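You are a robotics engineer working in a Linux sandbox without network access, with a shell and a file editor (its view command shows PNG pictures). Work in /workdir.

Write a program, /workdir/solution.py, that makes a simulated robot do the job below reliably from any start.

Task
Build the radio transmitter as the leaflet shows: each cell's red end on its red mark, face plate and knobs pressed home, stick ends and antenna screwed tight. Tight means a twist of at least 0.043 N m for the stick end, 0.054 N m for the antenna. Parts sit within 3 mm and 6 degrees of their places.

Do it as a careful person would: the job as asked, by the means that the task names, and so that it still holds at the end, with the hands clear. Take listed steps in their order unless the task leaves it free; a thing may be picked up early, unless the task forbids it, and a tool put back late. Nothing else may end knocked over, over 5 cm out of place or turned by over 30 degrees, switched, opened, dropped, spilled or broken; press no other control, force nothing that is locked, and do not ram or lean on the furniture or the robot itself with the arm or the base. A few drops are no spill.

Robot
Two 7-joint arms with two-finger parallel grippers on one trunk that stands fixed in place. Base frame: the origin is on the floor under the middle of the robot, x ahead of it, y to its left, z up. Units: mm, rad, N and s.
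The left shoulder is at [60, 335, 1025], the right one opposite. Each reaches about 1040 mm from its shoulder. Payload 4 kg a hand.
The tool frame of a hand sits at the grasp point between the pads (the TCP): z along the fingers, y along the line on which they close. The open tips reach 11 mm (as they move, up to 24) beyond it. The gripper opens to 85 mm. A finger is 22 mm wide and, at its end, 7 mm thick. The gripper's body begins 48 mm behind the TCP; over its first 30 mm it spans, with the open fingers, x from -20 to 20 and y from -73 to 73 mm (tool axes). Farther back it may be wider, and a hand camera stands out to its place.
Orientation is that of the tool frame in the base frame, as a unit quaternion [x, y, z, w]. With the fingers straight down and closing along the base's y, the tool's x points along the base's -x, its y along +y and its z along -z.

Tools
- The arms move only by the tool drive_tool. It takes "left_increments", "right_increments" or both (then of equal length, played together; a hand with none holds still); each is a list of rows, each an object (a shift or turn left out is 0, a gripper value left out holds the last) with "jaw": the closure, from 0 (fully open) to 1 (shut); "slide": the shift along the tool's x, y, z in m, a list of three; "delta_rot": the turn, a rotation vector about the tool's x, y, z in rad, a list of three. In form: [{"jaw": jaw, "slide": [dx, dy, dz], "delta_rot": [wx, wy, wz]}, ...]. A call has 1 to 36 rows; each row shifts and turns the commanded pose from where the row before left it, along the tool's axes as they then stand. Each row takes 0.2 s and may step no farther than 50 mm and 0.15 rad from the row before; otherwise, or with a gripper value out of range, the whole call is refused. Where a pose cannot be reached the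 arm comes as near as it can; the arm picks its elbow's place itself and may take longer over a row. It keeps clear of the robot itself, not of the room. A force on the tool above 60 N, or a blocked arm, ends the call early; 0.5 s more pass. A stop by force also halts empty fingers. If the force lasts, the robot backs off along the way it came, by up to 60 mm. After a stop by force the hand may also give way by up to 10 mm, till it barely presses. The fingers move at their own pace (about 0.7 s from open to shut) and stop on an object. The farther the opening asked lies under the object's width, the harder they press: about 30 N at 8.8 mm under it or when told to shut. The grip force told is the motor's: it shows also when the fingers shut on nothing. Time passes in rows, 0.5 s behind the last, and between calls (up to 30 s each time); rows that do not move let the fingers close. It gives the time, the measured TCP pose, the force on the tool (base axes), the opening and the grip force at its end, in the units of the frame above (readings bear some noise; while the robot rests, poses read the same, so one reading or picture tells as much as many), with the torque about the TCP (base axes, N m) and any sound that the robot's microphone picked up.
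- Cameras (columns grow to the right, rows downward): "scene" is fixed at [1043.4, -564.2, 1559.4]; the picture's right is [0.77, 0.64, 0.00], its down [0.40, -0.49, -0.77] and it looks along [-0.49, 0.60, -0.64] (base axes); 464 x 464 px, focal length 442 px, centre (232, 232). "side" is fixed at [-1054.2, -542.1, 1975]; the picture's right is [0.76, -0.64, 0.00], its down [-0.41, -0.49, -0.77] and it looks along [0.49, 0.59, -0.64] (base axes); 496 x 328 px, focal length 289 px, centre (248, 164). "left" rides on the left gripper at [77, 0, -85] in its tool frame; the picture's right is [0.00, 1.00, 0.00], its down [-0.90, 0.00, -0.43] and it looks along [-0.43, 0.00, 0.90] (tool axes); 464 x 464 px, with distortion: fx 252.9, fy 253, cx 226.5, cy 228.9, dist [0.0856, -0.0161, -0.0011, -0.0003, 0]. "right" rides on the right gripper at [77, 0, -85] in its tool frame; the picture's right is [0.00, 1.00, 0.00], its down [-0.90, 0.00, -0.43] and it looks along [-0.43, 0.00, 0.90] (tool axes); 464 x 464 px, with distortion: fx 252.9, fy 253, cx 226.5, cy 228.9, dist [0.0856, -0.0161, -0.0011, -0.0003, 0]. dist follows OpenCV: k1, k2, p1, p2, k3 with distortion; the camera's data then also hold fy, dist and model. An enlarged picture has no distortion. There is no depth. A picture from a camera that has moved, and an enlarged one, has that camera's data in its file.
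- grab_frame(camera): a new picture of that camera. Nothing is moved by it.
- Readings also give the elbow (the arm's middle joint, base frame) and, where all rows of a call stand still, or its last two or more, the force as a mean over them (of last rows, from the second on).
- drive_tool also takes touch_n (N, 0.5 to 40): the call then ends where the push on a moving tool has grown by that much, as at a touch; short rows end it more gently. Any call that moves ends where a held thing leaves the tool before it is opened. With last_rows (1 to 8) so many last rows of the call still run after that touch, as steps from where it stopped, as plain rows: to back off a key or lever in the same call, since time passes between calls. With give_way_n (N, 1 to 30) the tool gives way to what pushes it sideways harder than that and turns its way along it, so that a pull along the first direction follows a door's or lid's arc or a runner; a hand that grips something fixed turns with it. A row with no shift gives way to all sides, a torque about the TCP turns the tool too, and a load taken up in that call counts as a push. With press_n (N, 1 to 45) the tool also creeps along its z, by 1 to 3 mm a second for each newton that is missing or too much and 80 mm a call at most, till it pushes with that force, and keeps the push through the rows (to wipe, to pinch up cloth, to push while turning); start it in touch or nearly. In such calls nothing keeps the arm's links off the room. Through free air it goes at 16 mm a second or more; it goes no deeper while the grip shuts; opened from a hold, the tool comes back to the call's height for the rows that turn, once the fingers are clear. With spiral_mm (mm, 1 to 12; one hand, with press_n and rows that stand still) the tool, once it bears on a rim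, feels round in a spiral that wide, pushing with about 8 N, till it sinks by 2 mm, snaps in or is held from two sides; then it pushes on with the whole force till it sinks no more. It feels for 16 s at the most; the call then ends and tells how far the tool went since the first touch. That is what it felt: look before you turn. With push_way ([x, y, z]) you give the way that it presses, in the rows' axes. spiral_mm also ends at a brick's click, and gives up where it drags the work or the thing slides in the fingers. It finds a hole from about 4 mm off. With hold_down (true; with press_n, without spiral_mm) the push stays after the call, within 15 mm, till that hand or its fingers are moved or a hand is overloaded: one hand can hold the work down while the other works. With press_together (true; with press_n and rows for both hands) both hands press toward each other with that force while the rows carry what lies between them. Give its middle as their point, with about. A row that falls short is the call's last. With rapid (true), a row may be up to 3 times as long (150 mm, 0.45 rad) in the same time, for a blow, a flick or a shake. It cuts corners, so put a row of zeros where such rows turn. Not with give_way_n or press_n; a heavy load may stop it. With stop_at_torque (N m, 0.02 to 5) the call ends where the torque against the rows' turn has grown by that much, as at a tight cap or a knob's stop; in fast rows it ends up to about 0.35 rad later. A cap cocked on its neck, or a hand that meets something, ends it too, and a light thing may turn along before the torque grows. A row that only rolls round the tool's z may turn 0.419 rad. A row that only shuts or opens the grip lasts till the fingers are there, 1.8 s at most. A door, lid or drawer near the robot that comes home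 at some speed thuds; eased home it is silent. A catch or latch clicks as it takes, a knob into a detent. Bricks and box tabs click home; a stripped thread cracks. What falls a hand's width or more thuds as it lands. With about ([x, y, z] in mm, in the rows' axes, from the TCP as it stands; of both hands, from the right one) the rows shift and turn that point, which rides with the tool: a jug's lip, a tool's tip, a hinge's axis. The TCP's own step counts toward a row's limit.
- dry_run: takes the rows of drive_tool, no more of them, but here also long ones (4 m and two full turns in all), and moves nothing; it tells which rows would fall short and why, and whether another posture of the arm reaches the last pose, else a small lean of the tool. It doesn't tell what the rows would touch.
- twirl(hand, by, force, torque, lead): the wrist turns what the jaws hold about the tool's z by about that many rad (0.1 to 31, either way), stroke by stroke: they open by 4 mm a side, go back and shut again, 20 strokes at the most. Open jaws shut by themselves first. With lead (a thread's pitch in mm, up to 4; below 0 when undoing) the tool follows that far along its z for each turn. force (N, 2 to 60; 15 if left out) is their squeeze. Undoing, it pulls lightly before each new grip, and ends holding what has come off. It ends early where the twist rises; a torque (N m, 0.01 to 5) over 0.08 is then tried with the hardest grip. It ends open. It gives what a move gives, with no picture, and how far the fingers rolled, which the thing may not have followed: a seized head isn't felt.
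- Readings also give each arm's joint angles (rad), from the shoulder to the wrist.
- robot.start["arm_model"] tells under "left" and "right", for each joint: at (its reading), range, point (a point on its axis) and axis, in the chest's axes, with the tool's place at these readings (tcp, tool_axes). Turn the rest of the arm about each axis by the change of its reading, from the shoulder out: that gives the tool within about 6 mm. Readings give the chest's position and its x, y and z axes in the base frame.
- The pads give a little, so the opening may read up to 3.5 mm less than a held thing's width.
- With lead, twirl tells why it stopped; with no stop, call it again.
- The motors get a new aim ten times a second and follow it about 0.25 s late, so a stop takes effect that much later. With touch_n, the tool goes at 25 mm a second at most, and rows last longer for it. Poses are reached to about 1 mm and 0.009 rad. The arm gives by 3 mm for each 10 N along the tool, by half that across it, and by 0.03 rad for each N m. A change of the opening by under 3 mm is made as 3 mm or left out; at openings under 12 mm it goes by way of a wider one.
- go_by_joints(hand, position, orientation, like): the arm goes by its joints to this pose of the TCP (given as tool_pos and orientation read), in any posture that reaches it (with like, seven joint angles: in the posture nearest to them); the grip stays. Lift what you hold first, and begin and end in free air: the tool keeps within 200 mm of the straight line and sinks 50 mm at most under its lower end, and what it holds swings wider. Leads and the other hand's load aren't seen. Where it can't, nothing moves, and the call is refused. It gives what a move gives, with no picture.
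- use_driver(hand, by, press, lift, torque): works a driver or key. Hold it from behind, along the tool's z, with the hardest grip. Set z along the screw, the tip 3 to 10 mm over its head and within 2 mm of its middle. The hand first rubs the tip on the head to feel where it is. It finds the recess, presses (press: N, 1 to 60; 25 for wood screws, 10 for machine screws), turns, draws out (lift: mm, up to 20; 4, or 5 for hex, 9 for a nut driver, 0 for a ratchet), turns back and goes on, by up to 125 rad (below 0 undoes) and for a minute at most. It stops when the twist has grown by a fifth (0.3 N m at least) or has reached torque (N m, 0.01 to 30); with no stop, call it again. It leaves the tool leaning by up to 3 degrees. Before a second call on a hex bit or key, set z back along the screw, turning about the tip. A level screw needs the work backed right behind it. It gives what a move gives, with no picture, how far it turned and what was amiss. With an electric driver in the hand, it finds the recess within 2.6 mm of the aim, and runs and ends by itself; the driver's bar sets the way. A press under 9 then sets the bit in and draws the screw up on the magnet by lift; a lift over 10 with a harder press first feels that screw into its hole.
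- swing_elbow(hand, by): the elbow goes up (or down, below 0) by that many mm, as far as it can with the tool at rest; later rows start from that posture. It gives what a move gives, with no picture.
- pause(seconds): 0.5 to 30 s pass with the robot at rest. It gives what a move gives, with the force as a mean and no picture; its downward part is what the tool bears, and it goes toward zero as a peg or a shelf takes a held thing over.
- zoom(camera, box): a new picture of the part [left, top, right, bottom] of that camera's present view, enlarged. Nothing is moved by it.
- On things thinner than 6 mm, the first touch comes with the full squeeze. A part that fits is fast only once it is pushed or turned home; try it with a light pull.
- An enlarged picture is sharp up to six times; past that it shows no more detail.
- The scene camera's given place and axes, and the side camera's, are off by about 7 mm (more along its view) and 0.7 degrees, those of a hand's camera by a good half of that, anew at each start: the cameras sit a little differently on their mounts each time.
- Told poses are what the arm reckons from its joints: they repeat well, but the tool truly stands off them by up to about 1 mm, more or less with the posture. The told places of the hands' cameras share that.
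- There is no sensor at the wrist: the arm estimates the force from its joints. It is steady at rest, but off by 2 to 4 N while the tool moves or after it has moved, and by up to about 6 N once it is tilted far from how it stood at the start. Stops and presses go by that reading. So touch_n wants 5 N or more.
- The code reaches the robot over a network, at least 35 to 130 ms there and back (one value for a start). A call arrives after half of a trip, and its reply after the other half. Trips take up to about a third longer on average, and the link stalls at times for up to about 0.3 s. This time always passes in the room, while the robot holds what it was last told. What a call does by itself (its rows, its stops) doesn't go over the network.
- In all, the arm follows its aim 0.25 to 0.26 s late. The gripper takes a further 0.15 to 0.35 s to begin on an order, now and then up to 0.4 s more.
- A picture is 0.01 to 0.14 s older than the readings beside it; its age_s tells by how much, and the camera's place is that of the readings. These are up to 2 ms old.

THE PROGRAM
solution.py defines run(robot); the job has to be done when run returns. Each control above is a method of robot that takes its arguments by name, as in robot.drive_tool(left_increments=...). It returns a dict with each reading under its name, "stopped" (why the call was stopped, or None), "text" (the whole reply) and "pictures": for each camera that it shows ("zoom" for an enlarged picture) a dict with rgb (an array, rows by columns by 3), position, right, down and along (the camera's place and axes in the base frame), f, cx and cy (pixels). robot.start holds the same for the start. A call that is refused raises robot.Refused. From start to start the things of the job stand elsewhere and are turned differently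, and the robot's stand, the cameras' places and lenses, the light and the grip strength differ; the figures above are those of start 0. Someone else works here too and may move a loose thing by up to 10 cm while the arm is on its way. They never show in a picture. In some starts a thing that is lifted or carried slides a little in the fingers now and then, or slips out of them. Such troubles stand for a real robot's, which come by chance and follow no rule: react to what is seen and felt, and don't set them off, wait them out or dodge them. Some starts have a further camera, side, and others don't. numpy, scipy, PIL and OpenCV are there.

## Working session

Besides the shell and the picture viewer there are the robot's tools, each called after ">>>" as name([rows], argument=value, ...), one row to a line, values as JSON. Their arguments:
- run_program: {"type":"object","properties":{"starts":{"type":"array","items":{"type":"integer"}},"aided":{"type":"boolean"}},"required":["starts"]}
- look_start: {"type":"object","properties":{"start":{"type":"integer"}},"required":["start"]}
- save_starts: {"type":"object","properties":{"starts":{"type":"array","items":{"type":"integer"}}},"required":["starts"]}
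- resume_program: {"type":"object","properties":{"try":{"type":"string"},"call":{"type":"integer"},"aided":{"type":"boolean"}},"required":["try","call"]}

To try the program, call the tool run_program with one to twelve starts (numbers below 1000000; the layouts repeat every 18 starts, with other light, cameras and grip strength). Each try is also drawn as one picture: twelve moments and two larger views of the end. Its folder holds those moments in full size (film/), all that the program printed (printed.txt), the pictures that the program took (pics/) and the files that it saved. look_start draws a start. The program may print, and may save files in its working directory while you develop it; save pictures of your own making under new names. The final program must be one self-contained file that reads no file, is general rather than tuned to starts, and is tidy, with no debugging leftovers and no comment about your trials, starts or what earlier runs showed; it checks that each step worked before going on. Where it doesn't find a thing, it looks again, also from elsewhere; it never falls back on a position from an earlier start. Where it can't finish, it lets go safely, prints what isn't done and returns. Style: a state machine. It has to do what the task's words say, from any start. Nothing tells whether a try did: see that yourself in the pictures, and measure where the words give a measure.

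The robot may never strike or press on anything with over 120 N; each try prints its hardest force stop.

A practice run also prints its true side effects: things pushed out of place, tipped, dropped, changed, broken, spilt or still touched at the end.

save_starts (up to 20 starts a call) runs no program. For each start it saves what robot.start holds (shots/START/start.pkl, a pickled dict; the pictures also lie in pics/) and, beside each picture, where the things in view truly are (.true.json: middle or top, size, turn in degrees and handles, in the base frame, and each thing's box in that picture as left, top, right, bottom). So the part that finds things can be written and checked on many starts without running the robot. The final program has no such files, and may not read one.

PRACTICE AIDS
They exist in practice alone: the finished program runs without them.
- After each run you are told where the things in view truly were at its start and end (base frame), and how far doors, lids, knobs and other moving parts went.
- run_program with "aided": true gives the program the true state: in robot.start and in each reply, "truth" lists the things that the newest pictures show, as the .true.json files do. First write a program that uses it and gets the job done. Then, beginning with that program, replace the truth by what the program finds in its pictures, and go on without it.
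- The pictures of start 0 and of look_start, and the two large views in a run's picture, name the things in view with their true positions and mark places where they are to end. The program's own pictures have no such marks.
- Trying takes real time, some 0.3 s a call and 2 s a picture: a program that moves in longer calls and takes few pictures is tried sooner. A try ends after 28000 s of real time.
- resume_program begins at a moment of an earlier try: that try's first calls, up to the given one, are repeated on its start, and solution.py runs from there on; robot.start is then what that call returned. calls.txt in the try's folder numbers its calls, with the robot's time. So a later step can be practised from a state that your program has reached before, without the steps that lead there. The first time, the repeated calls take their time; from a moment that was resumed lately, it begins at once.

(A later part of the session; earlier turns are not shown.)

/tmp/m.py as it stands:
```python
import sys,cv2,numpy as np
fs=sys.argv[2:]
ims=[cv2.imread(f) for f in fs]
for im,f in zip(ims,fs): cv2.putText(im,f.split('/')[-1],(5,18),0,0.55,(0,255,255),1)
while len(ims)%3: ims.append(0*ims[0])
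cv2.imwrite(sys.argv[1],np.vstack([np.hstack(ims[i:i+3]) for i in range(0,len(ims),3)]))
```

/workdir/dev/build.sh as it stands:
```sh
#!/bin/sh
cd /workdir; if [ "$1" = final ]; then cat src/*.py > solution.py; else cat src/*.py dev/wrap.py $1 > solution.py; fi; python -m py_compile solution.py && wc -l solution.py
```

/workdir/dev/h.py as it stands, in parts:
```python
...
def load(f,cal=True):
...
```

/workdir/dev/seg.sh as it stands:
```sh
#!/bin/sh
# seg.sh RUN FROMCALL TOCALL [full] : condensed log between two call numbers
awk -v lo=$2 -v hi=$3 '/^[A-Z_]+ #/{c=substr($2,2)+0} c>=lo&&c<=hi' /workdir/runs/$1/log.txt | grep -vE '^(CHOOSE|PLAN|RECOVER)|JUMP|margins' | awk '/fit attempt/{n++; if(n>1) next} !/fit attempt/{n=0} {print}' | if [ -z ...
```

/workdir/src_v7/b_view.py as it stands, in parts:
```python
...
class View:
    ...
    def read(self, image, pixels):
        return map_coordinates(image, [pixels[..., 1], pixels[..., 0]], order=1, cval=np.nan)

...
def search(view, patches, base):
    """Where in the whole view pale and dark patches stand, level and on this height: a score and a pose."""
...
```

View /workdir/v/b.png

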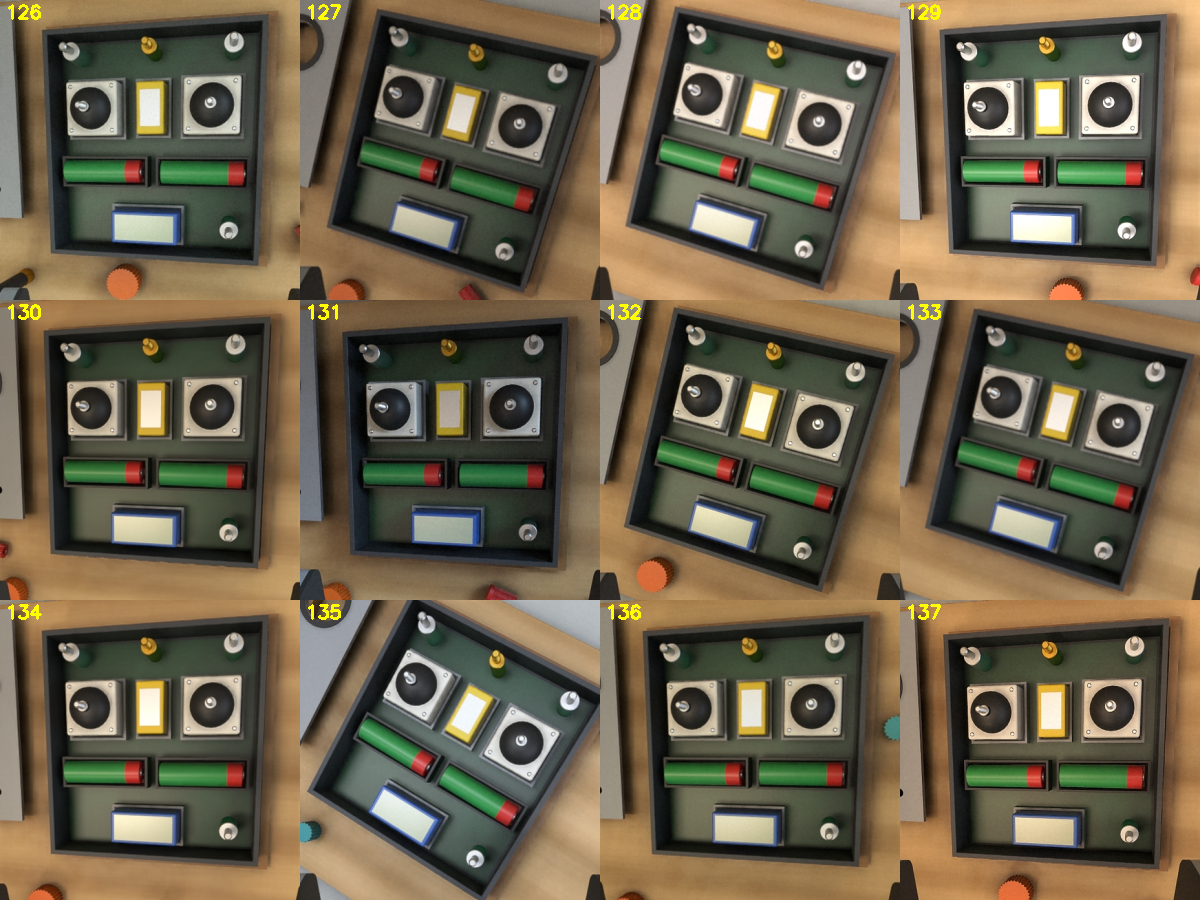

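View /workdir/v/c.png

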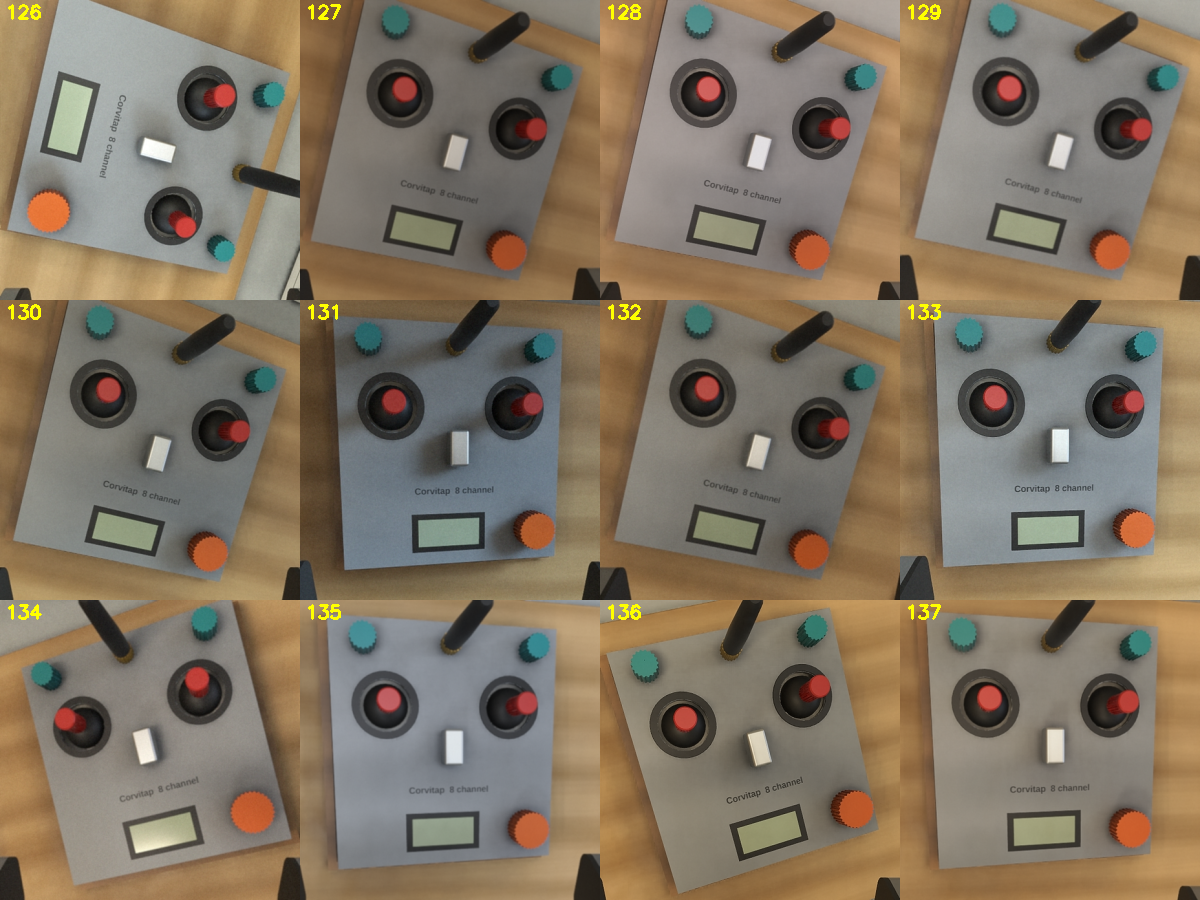

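```bash
cd /workdir && cat > dev/sheet.py <<'E'
import cv2,numpy as np,glob,sys
d,a,b=sys.argv[1],int(sys.argv[2]),int(sys.argv[3]); s=int(sys.argv[4]) if len(sys.argv)>4 else 232
fs=sorted(glob.glob('/workdir/runs/'+d+'/pics/*_zoom.png'),key=lambda f:int(f.split('/')[-1].split('_')[0]))
fs=[f for f in fs if a<=int(f.split('/')[-1].split('_')[0])<=b]
ims=[cv2.resize(cv2.imread(f),(s,s),interpolation=cv2.INTER_AREA) for f in fs]
for im,f in zip(ims,fs): cv2.putText(im,f.split('/')[-1].split('_')[0],(5,18),0,0.6,(0,255,255),2)
n=1400//s
while len(ims)%n: ims.append(0*ims[0])
cv2.imwrite('/workdir/v/a.png',np.vstack([np.hstack(ims[i:i+n]) for i in range(0,len(ims),n)])); print(len(fs))
E
ls runs/032_start131/pics | grep zoom.png | cut -d_ -f1 | sort -n | tr '\n' ' '; python dev/sheet.py 032_start131 370 690 200
```

```text
007 010 012 015 017 020 024 029 032 034 037 039 043 047 048 049 050 052 054 056 057 058 060 062 063 065 066 067 068 071 072 073 074 077 079 084 091 094 098 099 100 101 102 104 105 107 108 109 111 113 114 115 116 117 119 120 122 123 124 125 128 130 132 140 148 150 152 155 162 170 174 176 178 180 182 189 197 199 201 209 219 221 223 225 236 237 238 239 240 241 243 244 247 248 249 250 251 252 254 255 258 260 261 264 265 267 268 270 272 276 284 293 295 298 302 309 317 319 321 323 331 339 341 343 345 349 351 353 356 362 372 374 376 378 380 387 389 396 398 400 407 414 416 418 424 432 434 439 448 450 458 465 467 469 472 480 482 490 498 500 502 511 513 521 523 525 532 534 541 544 546 549 555 562 622 624 630 633 635 637 642 650 659 720 722 729 731 733 735 737 743 758 760 762 764 770 784 786 788 790 798 809 811 813 817 826 828 830 832 835 837 838 840 842 845 847 849 851 854 856 857 859 861 862 864 866 868 874 883 919 921 928 930 932 53
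```

View /workdir/v/a.png

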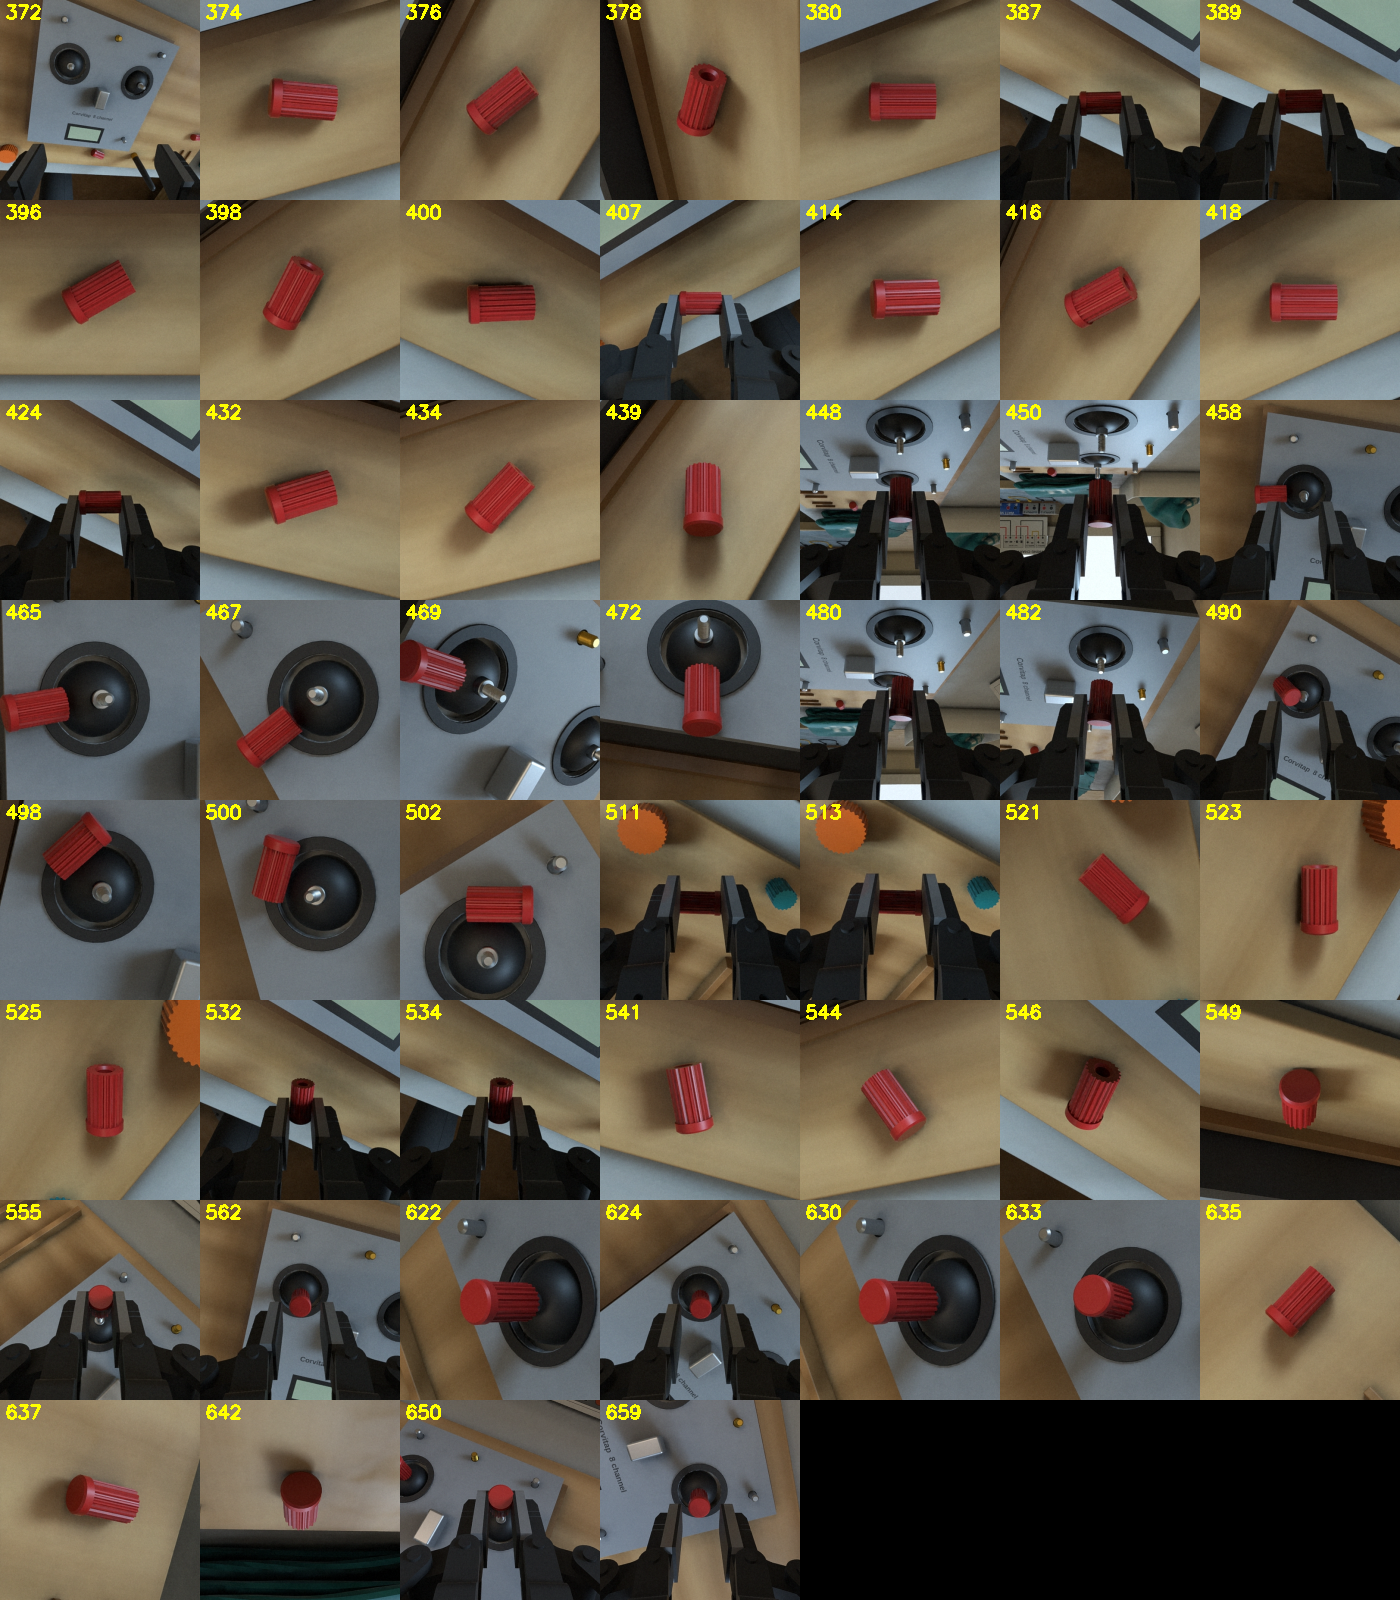

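```bash
cd /workdir && grep -h -n "move stick end" runs/029_start113/log.txt | cut -c1-200; echo; python - <<'E'
import re,glob,collections
S=collections.defaultdict(lambda:[0,0]); N=collections.Counter()
for f in sorted(glob.glob('runs/02[4-9]_*/log.txt')):
    L=open(f).read().split('\n'); cur=None; n=collections.Counter()
    for l in L:
        m=re.match(r'   move (.*) (left|right) w(\d+) gap\S+ c(\S+) seat=(\w+) lean (\d+)>(\d+)',l)
        if m:
            cur=m; n[m[1]]+=1
        if l.startswith('INSERT') and cur:
            key=(cur[1],int(cur[7])//10*10); S[key][0]+=1; last=key; stage=1
        if 'SETBACK' in l and cur and re.search('does not go in|not between|left the fingers|seem to be|get round|snap|tight',l):
            S[last][1]+=1; print(f[5:18],last,cur[3],l.strip()[:70])
    if n['stick end']>4: print(f,n['stick end'])
for k in sorted(S): print(k,S[k])
E
```

```text
345:   move stick end left w25 gap5.0 c9.3 seat=False lean 3>3 take[552.4   4.4 779.2] put[547.3  40.4 779.2]
368:   move stick end left w14 gap5.0 c4.1 seat=True lean 48>39 take[543.7  60.9 777.6] put[712.1 107.9 830.8]
492:   move stick end right w14 gap5.0 c4.1 seat=True lean 48>39 take[ 632.1 -192.   777.7] put[713.  -21.6 830.7]

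024_start58/l ('stick end', 50) 14 SETBACK the stick end does not go in
runs/024_start62/log.txt 5
024_start66/l ('trim knob', 20) 16 SETBACK the trim knob does not snap in
024_start66/l ('trim knob', 20) 16 SETBACK the trim knob does not go in
024_start66/l ('trim knob', 10) 16 SETBACK the trim knob does not snap in
024_start66/l ('trim knob', 10) 16 SETBACK the trim knob does not go in
024_start66/l ('trim knob', 20) 16 SETBACK the trim knob does not snap in
024_start66/l ('trim knob', 10) 16 SETBACK the trim knob does not snap in
runs/024_start66/log.txt 5
runs/024_start69/log.txt 7
025_start80/l ('display module', 10) 53 SETBACK the display module does not seem to be in its place
025_start84/l ('stick end', 30) 14 SETBACK the stick end does not go in
runs/025_start84/log.txt 6
runs/026_start91/log.txt 5
runs/026_start93/log.txt 7
runs/026_start94/log.txt 6
027_start92/l ('stick gimbal', 20) 42 SETBACK the stick gimbal has left the fingers
027_start92/l ('stick gimbal', 10) 42 SETBACK the stick gimbal does not go in
027_start92/l ('stick gimbal', 20) 42 SETBACK the stick gimbal does not go in
runs/027_start97/log.txt 9
027_start99/l ('stick gimbal', 30) 42 SETBACK the stick gimbal does not go in
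028_start100/ ('antenna', 20) 14 SETBACK the antenna is not between the fingers
runs/028_start100/log.txt 7
runs/028_start102/log.txt 5
runs/028_start104/log.txt 7
runs/028_start105/log.txt 8
029_start108/ ('antenna', 20) 14 SETBACK the antenna does not go in
runs/029_start110/log.txt 5
('antenna', 20) [37, 2]
('antenna', 30) [1, 0]
('antenna', 50) [1, 0]
('cell', 0) [76, 0]
('cell', 10) [9, 0]
('display module', 0) [1, 0]
('display module', 10) [40, 1]
('face plate', 10) [41, 0]
('menu knob', 0) [34, 0]
('menu knob', 10) [2, 0]
('menu knob', 20) [2, 0]
('menu knob', 30) [1, 0]
('radio module', 10) [30, 0]
('radio module', 20) [10, 0]
('radio module', 30) [8, 0]
('stick end', 10) [1, 0]
('stick end', 30) [48, 1]
('stick end', 50) [33, 1]
('stick gimbal', 0) [20, 0]
('stick gimbal', 10) [25, 1]
('stick gimbal', 20) [42, 2]
('stick gimbal', 30) [10, 1]
('trim knob', 10) [39, 3]
('trim knob', 20) [30, 3]
('trim knob', 30) [14, 0]
```

```bash
cd /workdir && python - <<'E'
import json,numpy as np
for n in (380,387,389,400,407,418,424,439,448,450,472,480,482,549,555):
    j=json.load(open(f'runs/032_start131/pics/{n}_zoom.json'))
    a,d=np.array(j['along']),np.array(j['down']); z=0.9*a-0.43*d
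    print(n,j['position'],'tool z',z.round(2),'lean %.0f'%np.degrees(np.arccos(-z[2]/np.linalg.norm(z))),'y',np.round(j['right'],2))
E
python /tmp/m.py v/a.png runs/032_start131/pics/{448,450,458,480,482,490}_zoom.png
```

```text
380 [622.9, -29.1, 906.9] tool z [ 0.02  0.04 -1.  ] lean 3 y [-0.37 -0.93 -0.05]
387 [617.1, 76.8, 889.9] tool z [-0.03  0.04 -1.  ] lean 3 y [ 0.5  -0.87 -0.05]
389 [639.8, 89.2, 875.4] tool z [-0.2  -0.06 -0.97] lean 12 y [ 0.49 -0.87 -0.05]
400 [616.0, 89.5, 907.2] tool z [ 0.03 -0.04 -1.  ] lean 3 y [ 0.5  -0.87  0.05]
407 [617.9, 14.8, 888.6] tool z [-0.03 -0.05 -1.  ] lean 3 y [-0.5  -0.86  0.05]
418 [612.2, 2.5, 907.0] tool z [ 0.03  0.05 -1.  ] lean 3 y [-0.5  -0.87 -0.06]
424 [617.3, 76.5, 889.4] tool z [-0.02  0.04 -1.  ] lean 3 y [ 0.5  -0.87 -0.05]
439 [521.4, 102.2, 919.6] tool z [ 0.38 -0.64 -0.66] lean 48 y [-0.86 -0.51 -0.  ]
448 [713.3, 224.3, 881.5] tool z [ 0.02 -0.62 -0.78] lean 38 y [1.   0.03 0.01]
450 [711.4, 238.2, 850.6] tool z [ 0.03 -0.79 -0.61] lean 52 y [1.   0.03 0.  ]
472 [703.1, 184.7, 955.6] tool z [ 0.12 -0.74 -0.66] lean 48 y [-0.99 -0.16 -0.  ]
480 [702.6, 223.8, 879.1] tool z [ 0.07 -0.62 -0.78] lean 39 y [0.99 0.11 0.01]
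482 [703.3, 214.4, 907.9] tool z [ 0.04 -0.41 -0.91] lean 24 y [ 0.99  0.11 -0.01]
549 [415.6, -14.6, 839.0] tool z [ 0.52  0.25 -0.81] lean 35 y [-0.43  0.9  -0.  ]
555 [692.0, 63.0, 972.1] tool z [ 0.52  0.58 -0.62] lean 52 y [ 0.75 -0.66  0.  ]
```

View /workdir/v/a.png

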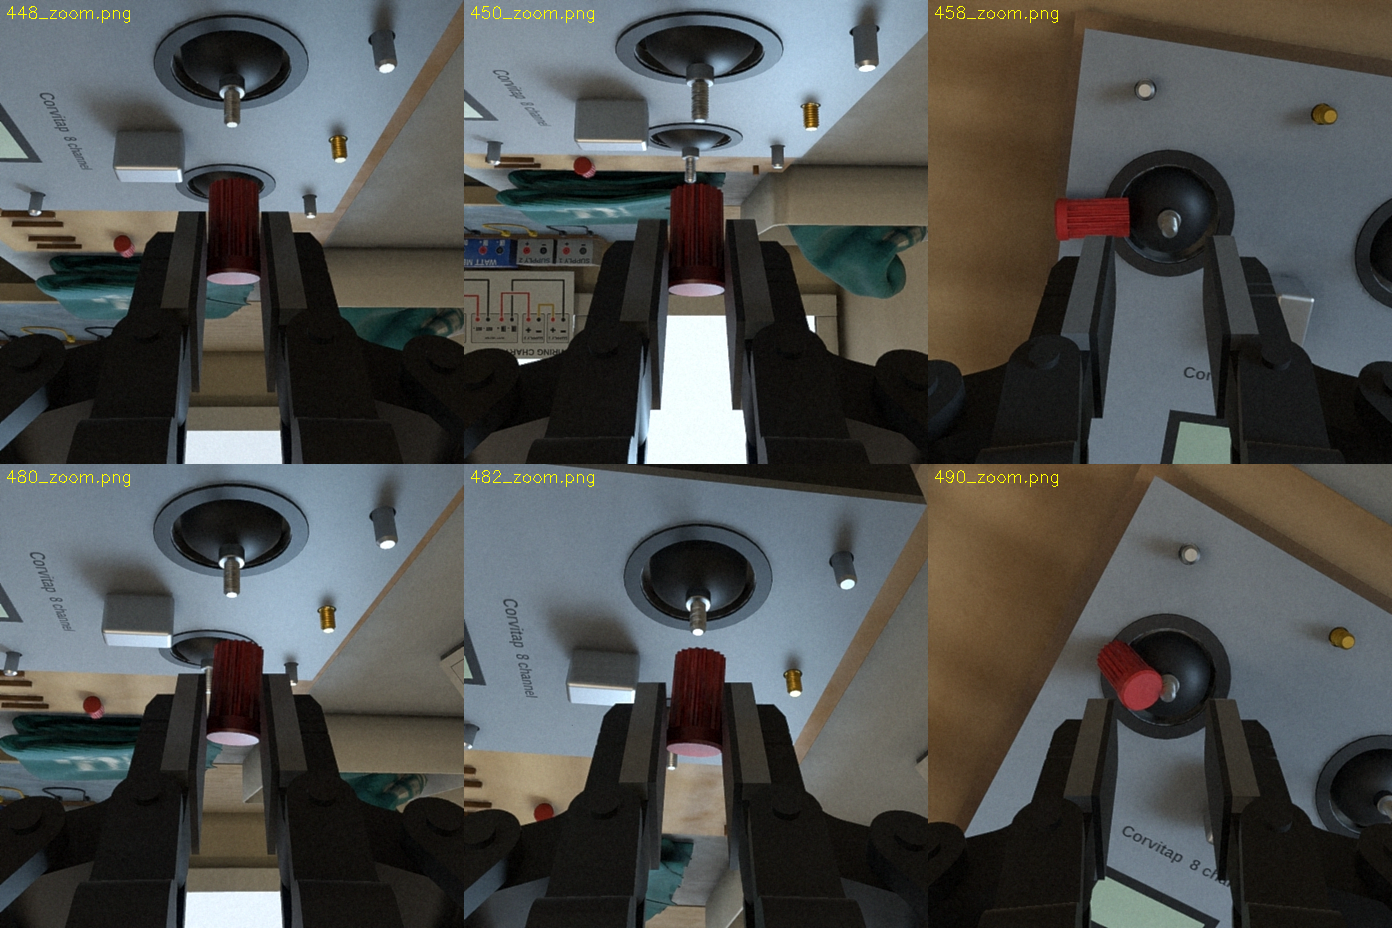

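```bash
cd /workdir && cp solution.py bench/final_v7.py && dev/build.sh
```

```text
2222 solution.py
```

>>> run_program(starts=[131,128,133], aided=true)

```text
start 131: the program ran to its end; ended at 1587 s after 737 calls; force stops 0; side effects: none; picture: runs/033_start131/film.png
truly, at the start (base frame, mm): stick gimbal middle [497.0, 48.0, 772.0], turned 95.0 degrees; stick gimbal middle [806.0, -178.0, 778.0], turned 4.0 degrees; radio module middle [638.0, -140.0, 762.0], turned -16.0 degrees; display module middle [699.0, -149.0, 765.0], turned -99.0 degrees; round cell middle [570.0, -154.0, 761.0], turned 0.0 degrees; round cell middle [570.0, -216.0, 761.0], turned -180.0 degrees; stick end middle [558.0, 4.0, 759.0], turned 164.0 degrees; stick end middle [632.0, -211.0, 759.0], turned -173.0 degrees; trim knob middle [570.0, 355.0, 748.0], turned -159.0 degrees; trim knob middle [541.0, 270.0, 760.0], turned 139.0 degrees; face plate middle [710.0, 250.0, 774.0], turned -90.0 degrees; menu knob middle [543.0, 161.0, 760.0], turned 158.0 degrees; antenna middle [780.0, -227.0, 796.0], turned -90.0 degrees; folded teal t-shirt middle [638.0, -385.0, 771.0], turned -89.0 degrees; gear grease jar middle [590.0, 420.0, 769.0], turned -90.0 degrees; folded teal t-shirt middle [647.0, -392.0, 750.0], turned -91.0 degrees
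truly, at the end (base frame, mm): stick gimbal middle [716.0, 92.0, 782.0], turned 179.0 degrees; stick gimbal middle [715.0, -2.0, 782.0], turned 89.0 degrees; radio module middle [715.0, 45.0, 766.0], turned -91.0 degrees; display module middle [621.0, 51.0, 769.0], turned -90.0 degrees; round cell middle [665.0, 86.0, 771.0], turned -90.0 degrees; round cell middle [664.0, 6.0, 771.0], turned -90.0 degrees; stick end middle [716.0, 92.0, 811.0], turned 130.0 degrees; stick end middle [715.0, -2.0, 811.0], turned -138.0 degrees; trim knob middle [758.0, -17.0, 797.0], turned -104.0 degrees; trim knob middle [759.0, 107.0, 797.0], turned -66.0 degrees; face plate middle [685.0, 46.0, 795.0], turned -90.0 degrees; menu knob middle [621.0, -16.0, 797.0], turned -122.0 degrees; antenna middle [759.0, 45.0, 832.0], turned -158.0 degrees; gear grease jar middle [590.0, 421.0, 769.0], turned -90.0 degrees; folded teal t-shirt middle [638.0, -385.0, 771.0], turned -89.0 degrees; canopy polish bottle middle [665.0, 420.0, 789.0], turned -90.0 degrees
screw: the antenna is not between the fingers
inspect: the antenna is not where it was
inspect: the antenna is not where it was
inspect: the antenna is not where it was
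The transmitter is built.

start 128: the program ran to its end; ended at 1485 s after 663 calls; force stops 0; side effects: none; picture: runs/033_start128/film.png
truly, at the start (base frame, mm): stick gimbal middle [830.0, -77.0, 774.0], turned 131.0 degrees; stick gimbal middle [708.0, -202.0, 778.0], turned 155.0 degrees; radio module middle [632.0, -189.0, 762.0], turned 174.0 degrees; display module middle [700.0, -115.0, 765.0], turned -93.0 degrees; round cell middle [570.0, -154.0, 761.0], turned 0.0 degrees; round cell middle [570.0, -216.0, 761.0], turned -180.0 degrees; stick end middle [564.0, -64.0, 759.0], turned 66.0 degrees; stick end middle [801.0, -140.0, 759.0], turned 26.0 degrees; trim knob middle [537.0, 368.0, 748.0], turned 0.0 degrees; trim knob middle [528.0, 197.0, 760.0], turned 60.0 degrees; face plate middle [710.0, 250.0, 774.0], turned -90.0 degrees; menu knob middle [521.0, -2.0, 760.0], turned 96.0 degrees; antenna middle [780.0, -227.0, 796.0], turned -90.0 degrees; gear grease jar middle [590.0, 420.0, 769.0], turned -90.0 degrees; transmitter building board middle [665.0, 45.0, 752.0], turned -90.0 degrees; transmitter case middle [685.0, 45.0, 775.0], turned -90.0 degrees
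truly, at the end (base frame, mm): stick gimbal middle [716.0, 92.0, 782.0], turned 179.0 degrees; stick gimbal middle [715.0, -2.0, 782.0], turned 89.0 degrees; radio module middle [715.0, 45.0, 766.0], turned 90.0 degrees; display module middle [621.0, 51.0, 769.0], turned -90.0 degrees; round cell middle [665.0, 86.0, 771.0], turned -90.0 degrees; round cell middle [665.0, 6.0, 771.0], turned -91.0 degrees; stick end middle [716.0, 92.0, 811.0], turned -155.0 degrees; stick end middle [715.0, -2.0, 811.0], turned -177.0 degrees; trim knob middle [758.0, -17.0, 797.0], turned -88.0 degrees; trim knob middle [759.0, 107.0, 797.0], turned 0.0 degrees; face plate middle [686.0, 45.0, 795.0], turned -90.0 degrees; menu knob middle [621.0, -16.0, 797.0], turned 148.0 degrees; antenna middle [760.0, 45.0, 832.0], turned -49.0 degrees; gear grease jar middle [590.0, 420.0, 769.0], turned -90.0 degrees; folded teal t-shirt middle [638.0, -385.0, 771.0], turned -89.0 degrees; canopy polish bottle middle [665.0, 420.0, 789.0], turned -90.0 degrees
pick: the stick gimbal is not where it was
The transmitter is built.

start 133: the program ran to its end; ended at 1530 s after 660 calls; force stops 0; side effects: none; picture: runs/033_start133/film.png
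truly, at the start (base frame, mm): stick gimbal middle [530.0, 90.0, 778.0], turned 95.0 degrees; stick gimbal middle [765.0, -170.0, 778.0], turned -94.0 degrees; radio module middle [839.0, -155.0, 751.0], turned 15.0 degrees; display module middle [719.0, -225.0, 765.0], turned -12.0 degrees; round cell middle [570.0, -154.0, 761.0], turned 0.0 degrees; round cell middle [570.0, -216.0, 761.0], turned -180.0 degrees; stick end middle [507.0, 170.0, 747.0], turned -175.0 degrees; stick end middle [660.0, -184.0, 759.0], turned -138.0 degrees; trim knob middle [497.0, 309.0, 748.0], turned 90.0 degrees; trim knob middle [530.0, 269.0, 760.0], turned -173.0 degrees; face plate middle [710.0, 250.0, 774.0], turned -90.0 degrees; menu knob middle [842.0, 70.0, 748.0], turned 31.0 degrees; antenna middle [780.0, -227.0, 796.0], turned -90.0 degrees; gear grease jar middle [590.0, 420.0, 769.0], turned -90.0 degrees; canopy polish bottle middle [665.0, 420.0, 789.0], turned -90.0 degrees; folded teal t-shirt middle [638.0, -385.0, 771.0], turned -89.0 degrees
truly, at the end (base frame, mm): stick gimbal middle [716.0, 91.0, 782.0], turned -91.0 degrees; stick gimbal middle [714.0, -3.0, 782.0], turned -1.0 degrees; radio module middle [715.0, 45.0, 766.0], turned -91.0 degrees; display module middle [620.0, 51.0, 769.0], turned 89.0 degrees; round cell middle [664.0, 86.0, 771.0], turned -90.0 degrees; round cell middle [664.0, 6.0, 771.0], turned -91.0 degrees; stick end middle [716.0, 91.0, 811.0], turned -35.0 degrees; stick end middle [714.0, -3.0, 811.0], turned 126.0 degrees; trim knob middle [757.0, -18.0, 797.0], turned -59.0 degrees; trim knob middle [759.0, 106.0, 797.0], turned -101.0 degrees; face plate middle [685.0, 45.0, 795.0], turned -91.0 degrees; menu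 knob middle [620.0, -16.0, 797.0], turned -79.0 degrees; antenna middle [759.0, 44.0, 832.0], turned -21.0 degrees; gear grease jar middle [590.0, 420.0, 769.0], turned -90.0 degrees; folded teal t-shirt middle [638.0, -385.0, 771.0], turned -89.0 degrees; canopy polish bottle middle [665.0, 420.0, 789.0], turned -90.0 degrees
carry: the right arm stopped in row 7 (right hand): the held thing left the tool; the commanded pose is now the measured one
recover: the cell is not where it was
The transmitter is built.
```

```bash
cd /workdir && dev/build.sh final && cat dev/seg2.sh && for n in 131 128 133; do echo == $n; grep -E "SETBACK|   move (stick end|trim)" runs/033_start$n/log.txt | cut -c1-170; done
```

```text
2125 solution.py
#!/bin/sh
# like seg.sh, but only the leads that score or lie near the truth
W=400 /workdir/dev/seg.sh "$@" | sed 's/ stops so far: [0-9]*//' | grep -vE '^ \.[lr] n[0-9]+ .* w[0-9.]+ *$' | python3 -c "
import sys,re
for l in sys.stdin:
    m=re.match(r' ways (.*) 1 (-?[\d.]+) .*TRUE d\[(.*?)\]',l)
    if m:
        d=sum(float(x)**2 for x in m[3].split())**.5; s=float(m[2])
        if (s>0.7 and d<4) or (s<0.66 and d>35): continue
    if re.match(r' (rise|fit locate_case|fit find)',l): continue
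    print(l.rstrip()[:${W:-170}])
"
== 131
   move stick end left w25 gap5.0 c9.3 seat=False lean 3>3 take[552.6   4.8 778.8] put[557.  215.8 778.9]
   move stick end left w14 gap5.0 c4.2 seat=True lean 36>52 take[575.1 218.4 779.3] put[695.6  97.9 826. ]
   move stick end right w14 gap5.0 c4.2 seat=True lean 35>51 take[ 631.5 -195.9  779.2] put[710.7 -19.8 825.9]
   move trim knob left w16 gap5.0 c0.7 seat=True lean 13>13 take[544.5 273.2 779.8] put[754.6 107.2 817.6]
   move trim knob left w16 gap5.0 c13.6 seat=True lean 26>26 take[570.9 365.8 771.5] put[748.5 -13.8 821.1]
  SETBACK the antenna is not between the fingers
  SETBACK the antenna is not where it was
  SETBACK the antenna is not where it was
  SETBACK the antenna is not where it was
== 128
  SETBACK the stick gimbal is not where it was
   move stick end left w25 gap5.0 c9.1 seat=False lean 3>3 take[563.9 -62.5 778.7] put[568.4 174.8 778.7]
   move stick end left w14 gap5.0 c3.8 seat=True lean 48>39 take[580.3 191.4 777.1] put[704.8  78.1 830.4]
   move stick end right w25 gap5.0 c9.4 seat=False lean 15>3 take[ 801.  -138.1  779.6] put[567.  -80.2 778.7]
   move stick end right w14 gap5.0 c3.8 seat=True lean 48>39 take[565.7 -99.3 777.1] put[713.9 -20.  830.1]
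   move trim knob left w16 gap5.0 c0.7 seat=True lean 13>13 take[525.9 194.6 779.7] put[754.9 106.4 817.1]
   move trim knob left w16 gap5.0 c15.1 seat=False lean 51>51 take[537.  352.1 765.1] put[553.  -67.6 777.1]
   move trim knob right w16 gap5.0 c5.7 seat=True lean 51>39 take[571.1 -96.7 777.4] put[752.4 -34.6 815.2]
== 133
  SETBACK the right arm stopped in row 7 (right hand): the held thing left the tool; the commanded pose is now the measured one
  SETBACK the cell is not where it was
   move stick end left w25 gap5.0 c9.7 seat=False lean 15>3 take[507.  169.5 768.2] put[554.9 170.7 779.3]
   move stick end left w14 gap5.0 c4.0 seat=True lean 48>39 take[560.6 191.4 777.6] put[714.2 109.7 830.7]
   move stick end right w14 gap5.0 c3.8 seat=True lean 48>39 take[ 648.2 -169.1  777.7] put[697.    3.5 830.1]
   move trim knob left w16 gap5.0 c0.7 seat=True lean 13>13 take[529.8 273.6 780.3] put[753.1 107.3 817. ]
   move trim knob left w16 gap5.0 c9.9 seat=False lean 0>0 take[495.6 309.7 768.7] put[562.4 174.1 780.7]
   move trim knob left w16 gap5.0 c6.0 seat=True lean 51>39 take[570.  187.6 777.9] put[740.6  -9.8 815.2]
```

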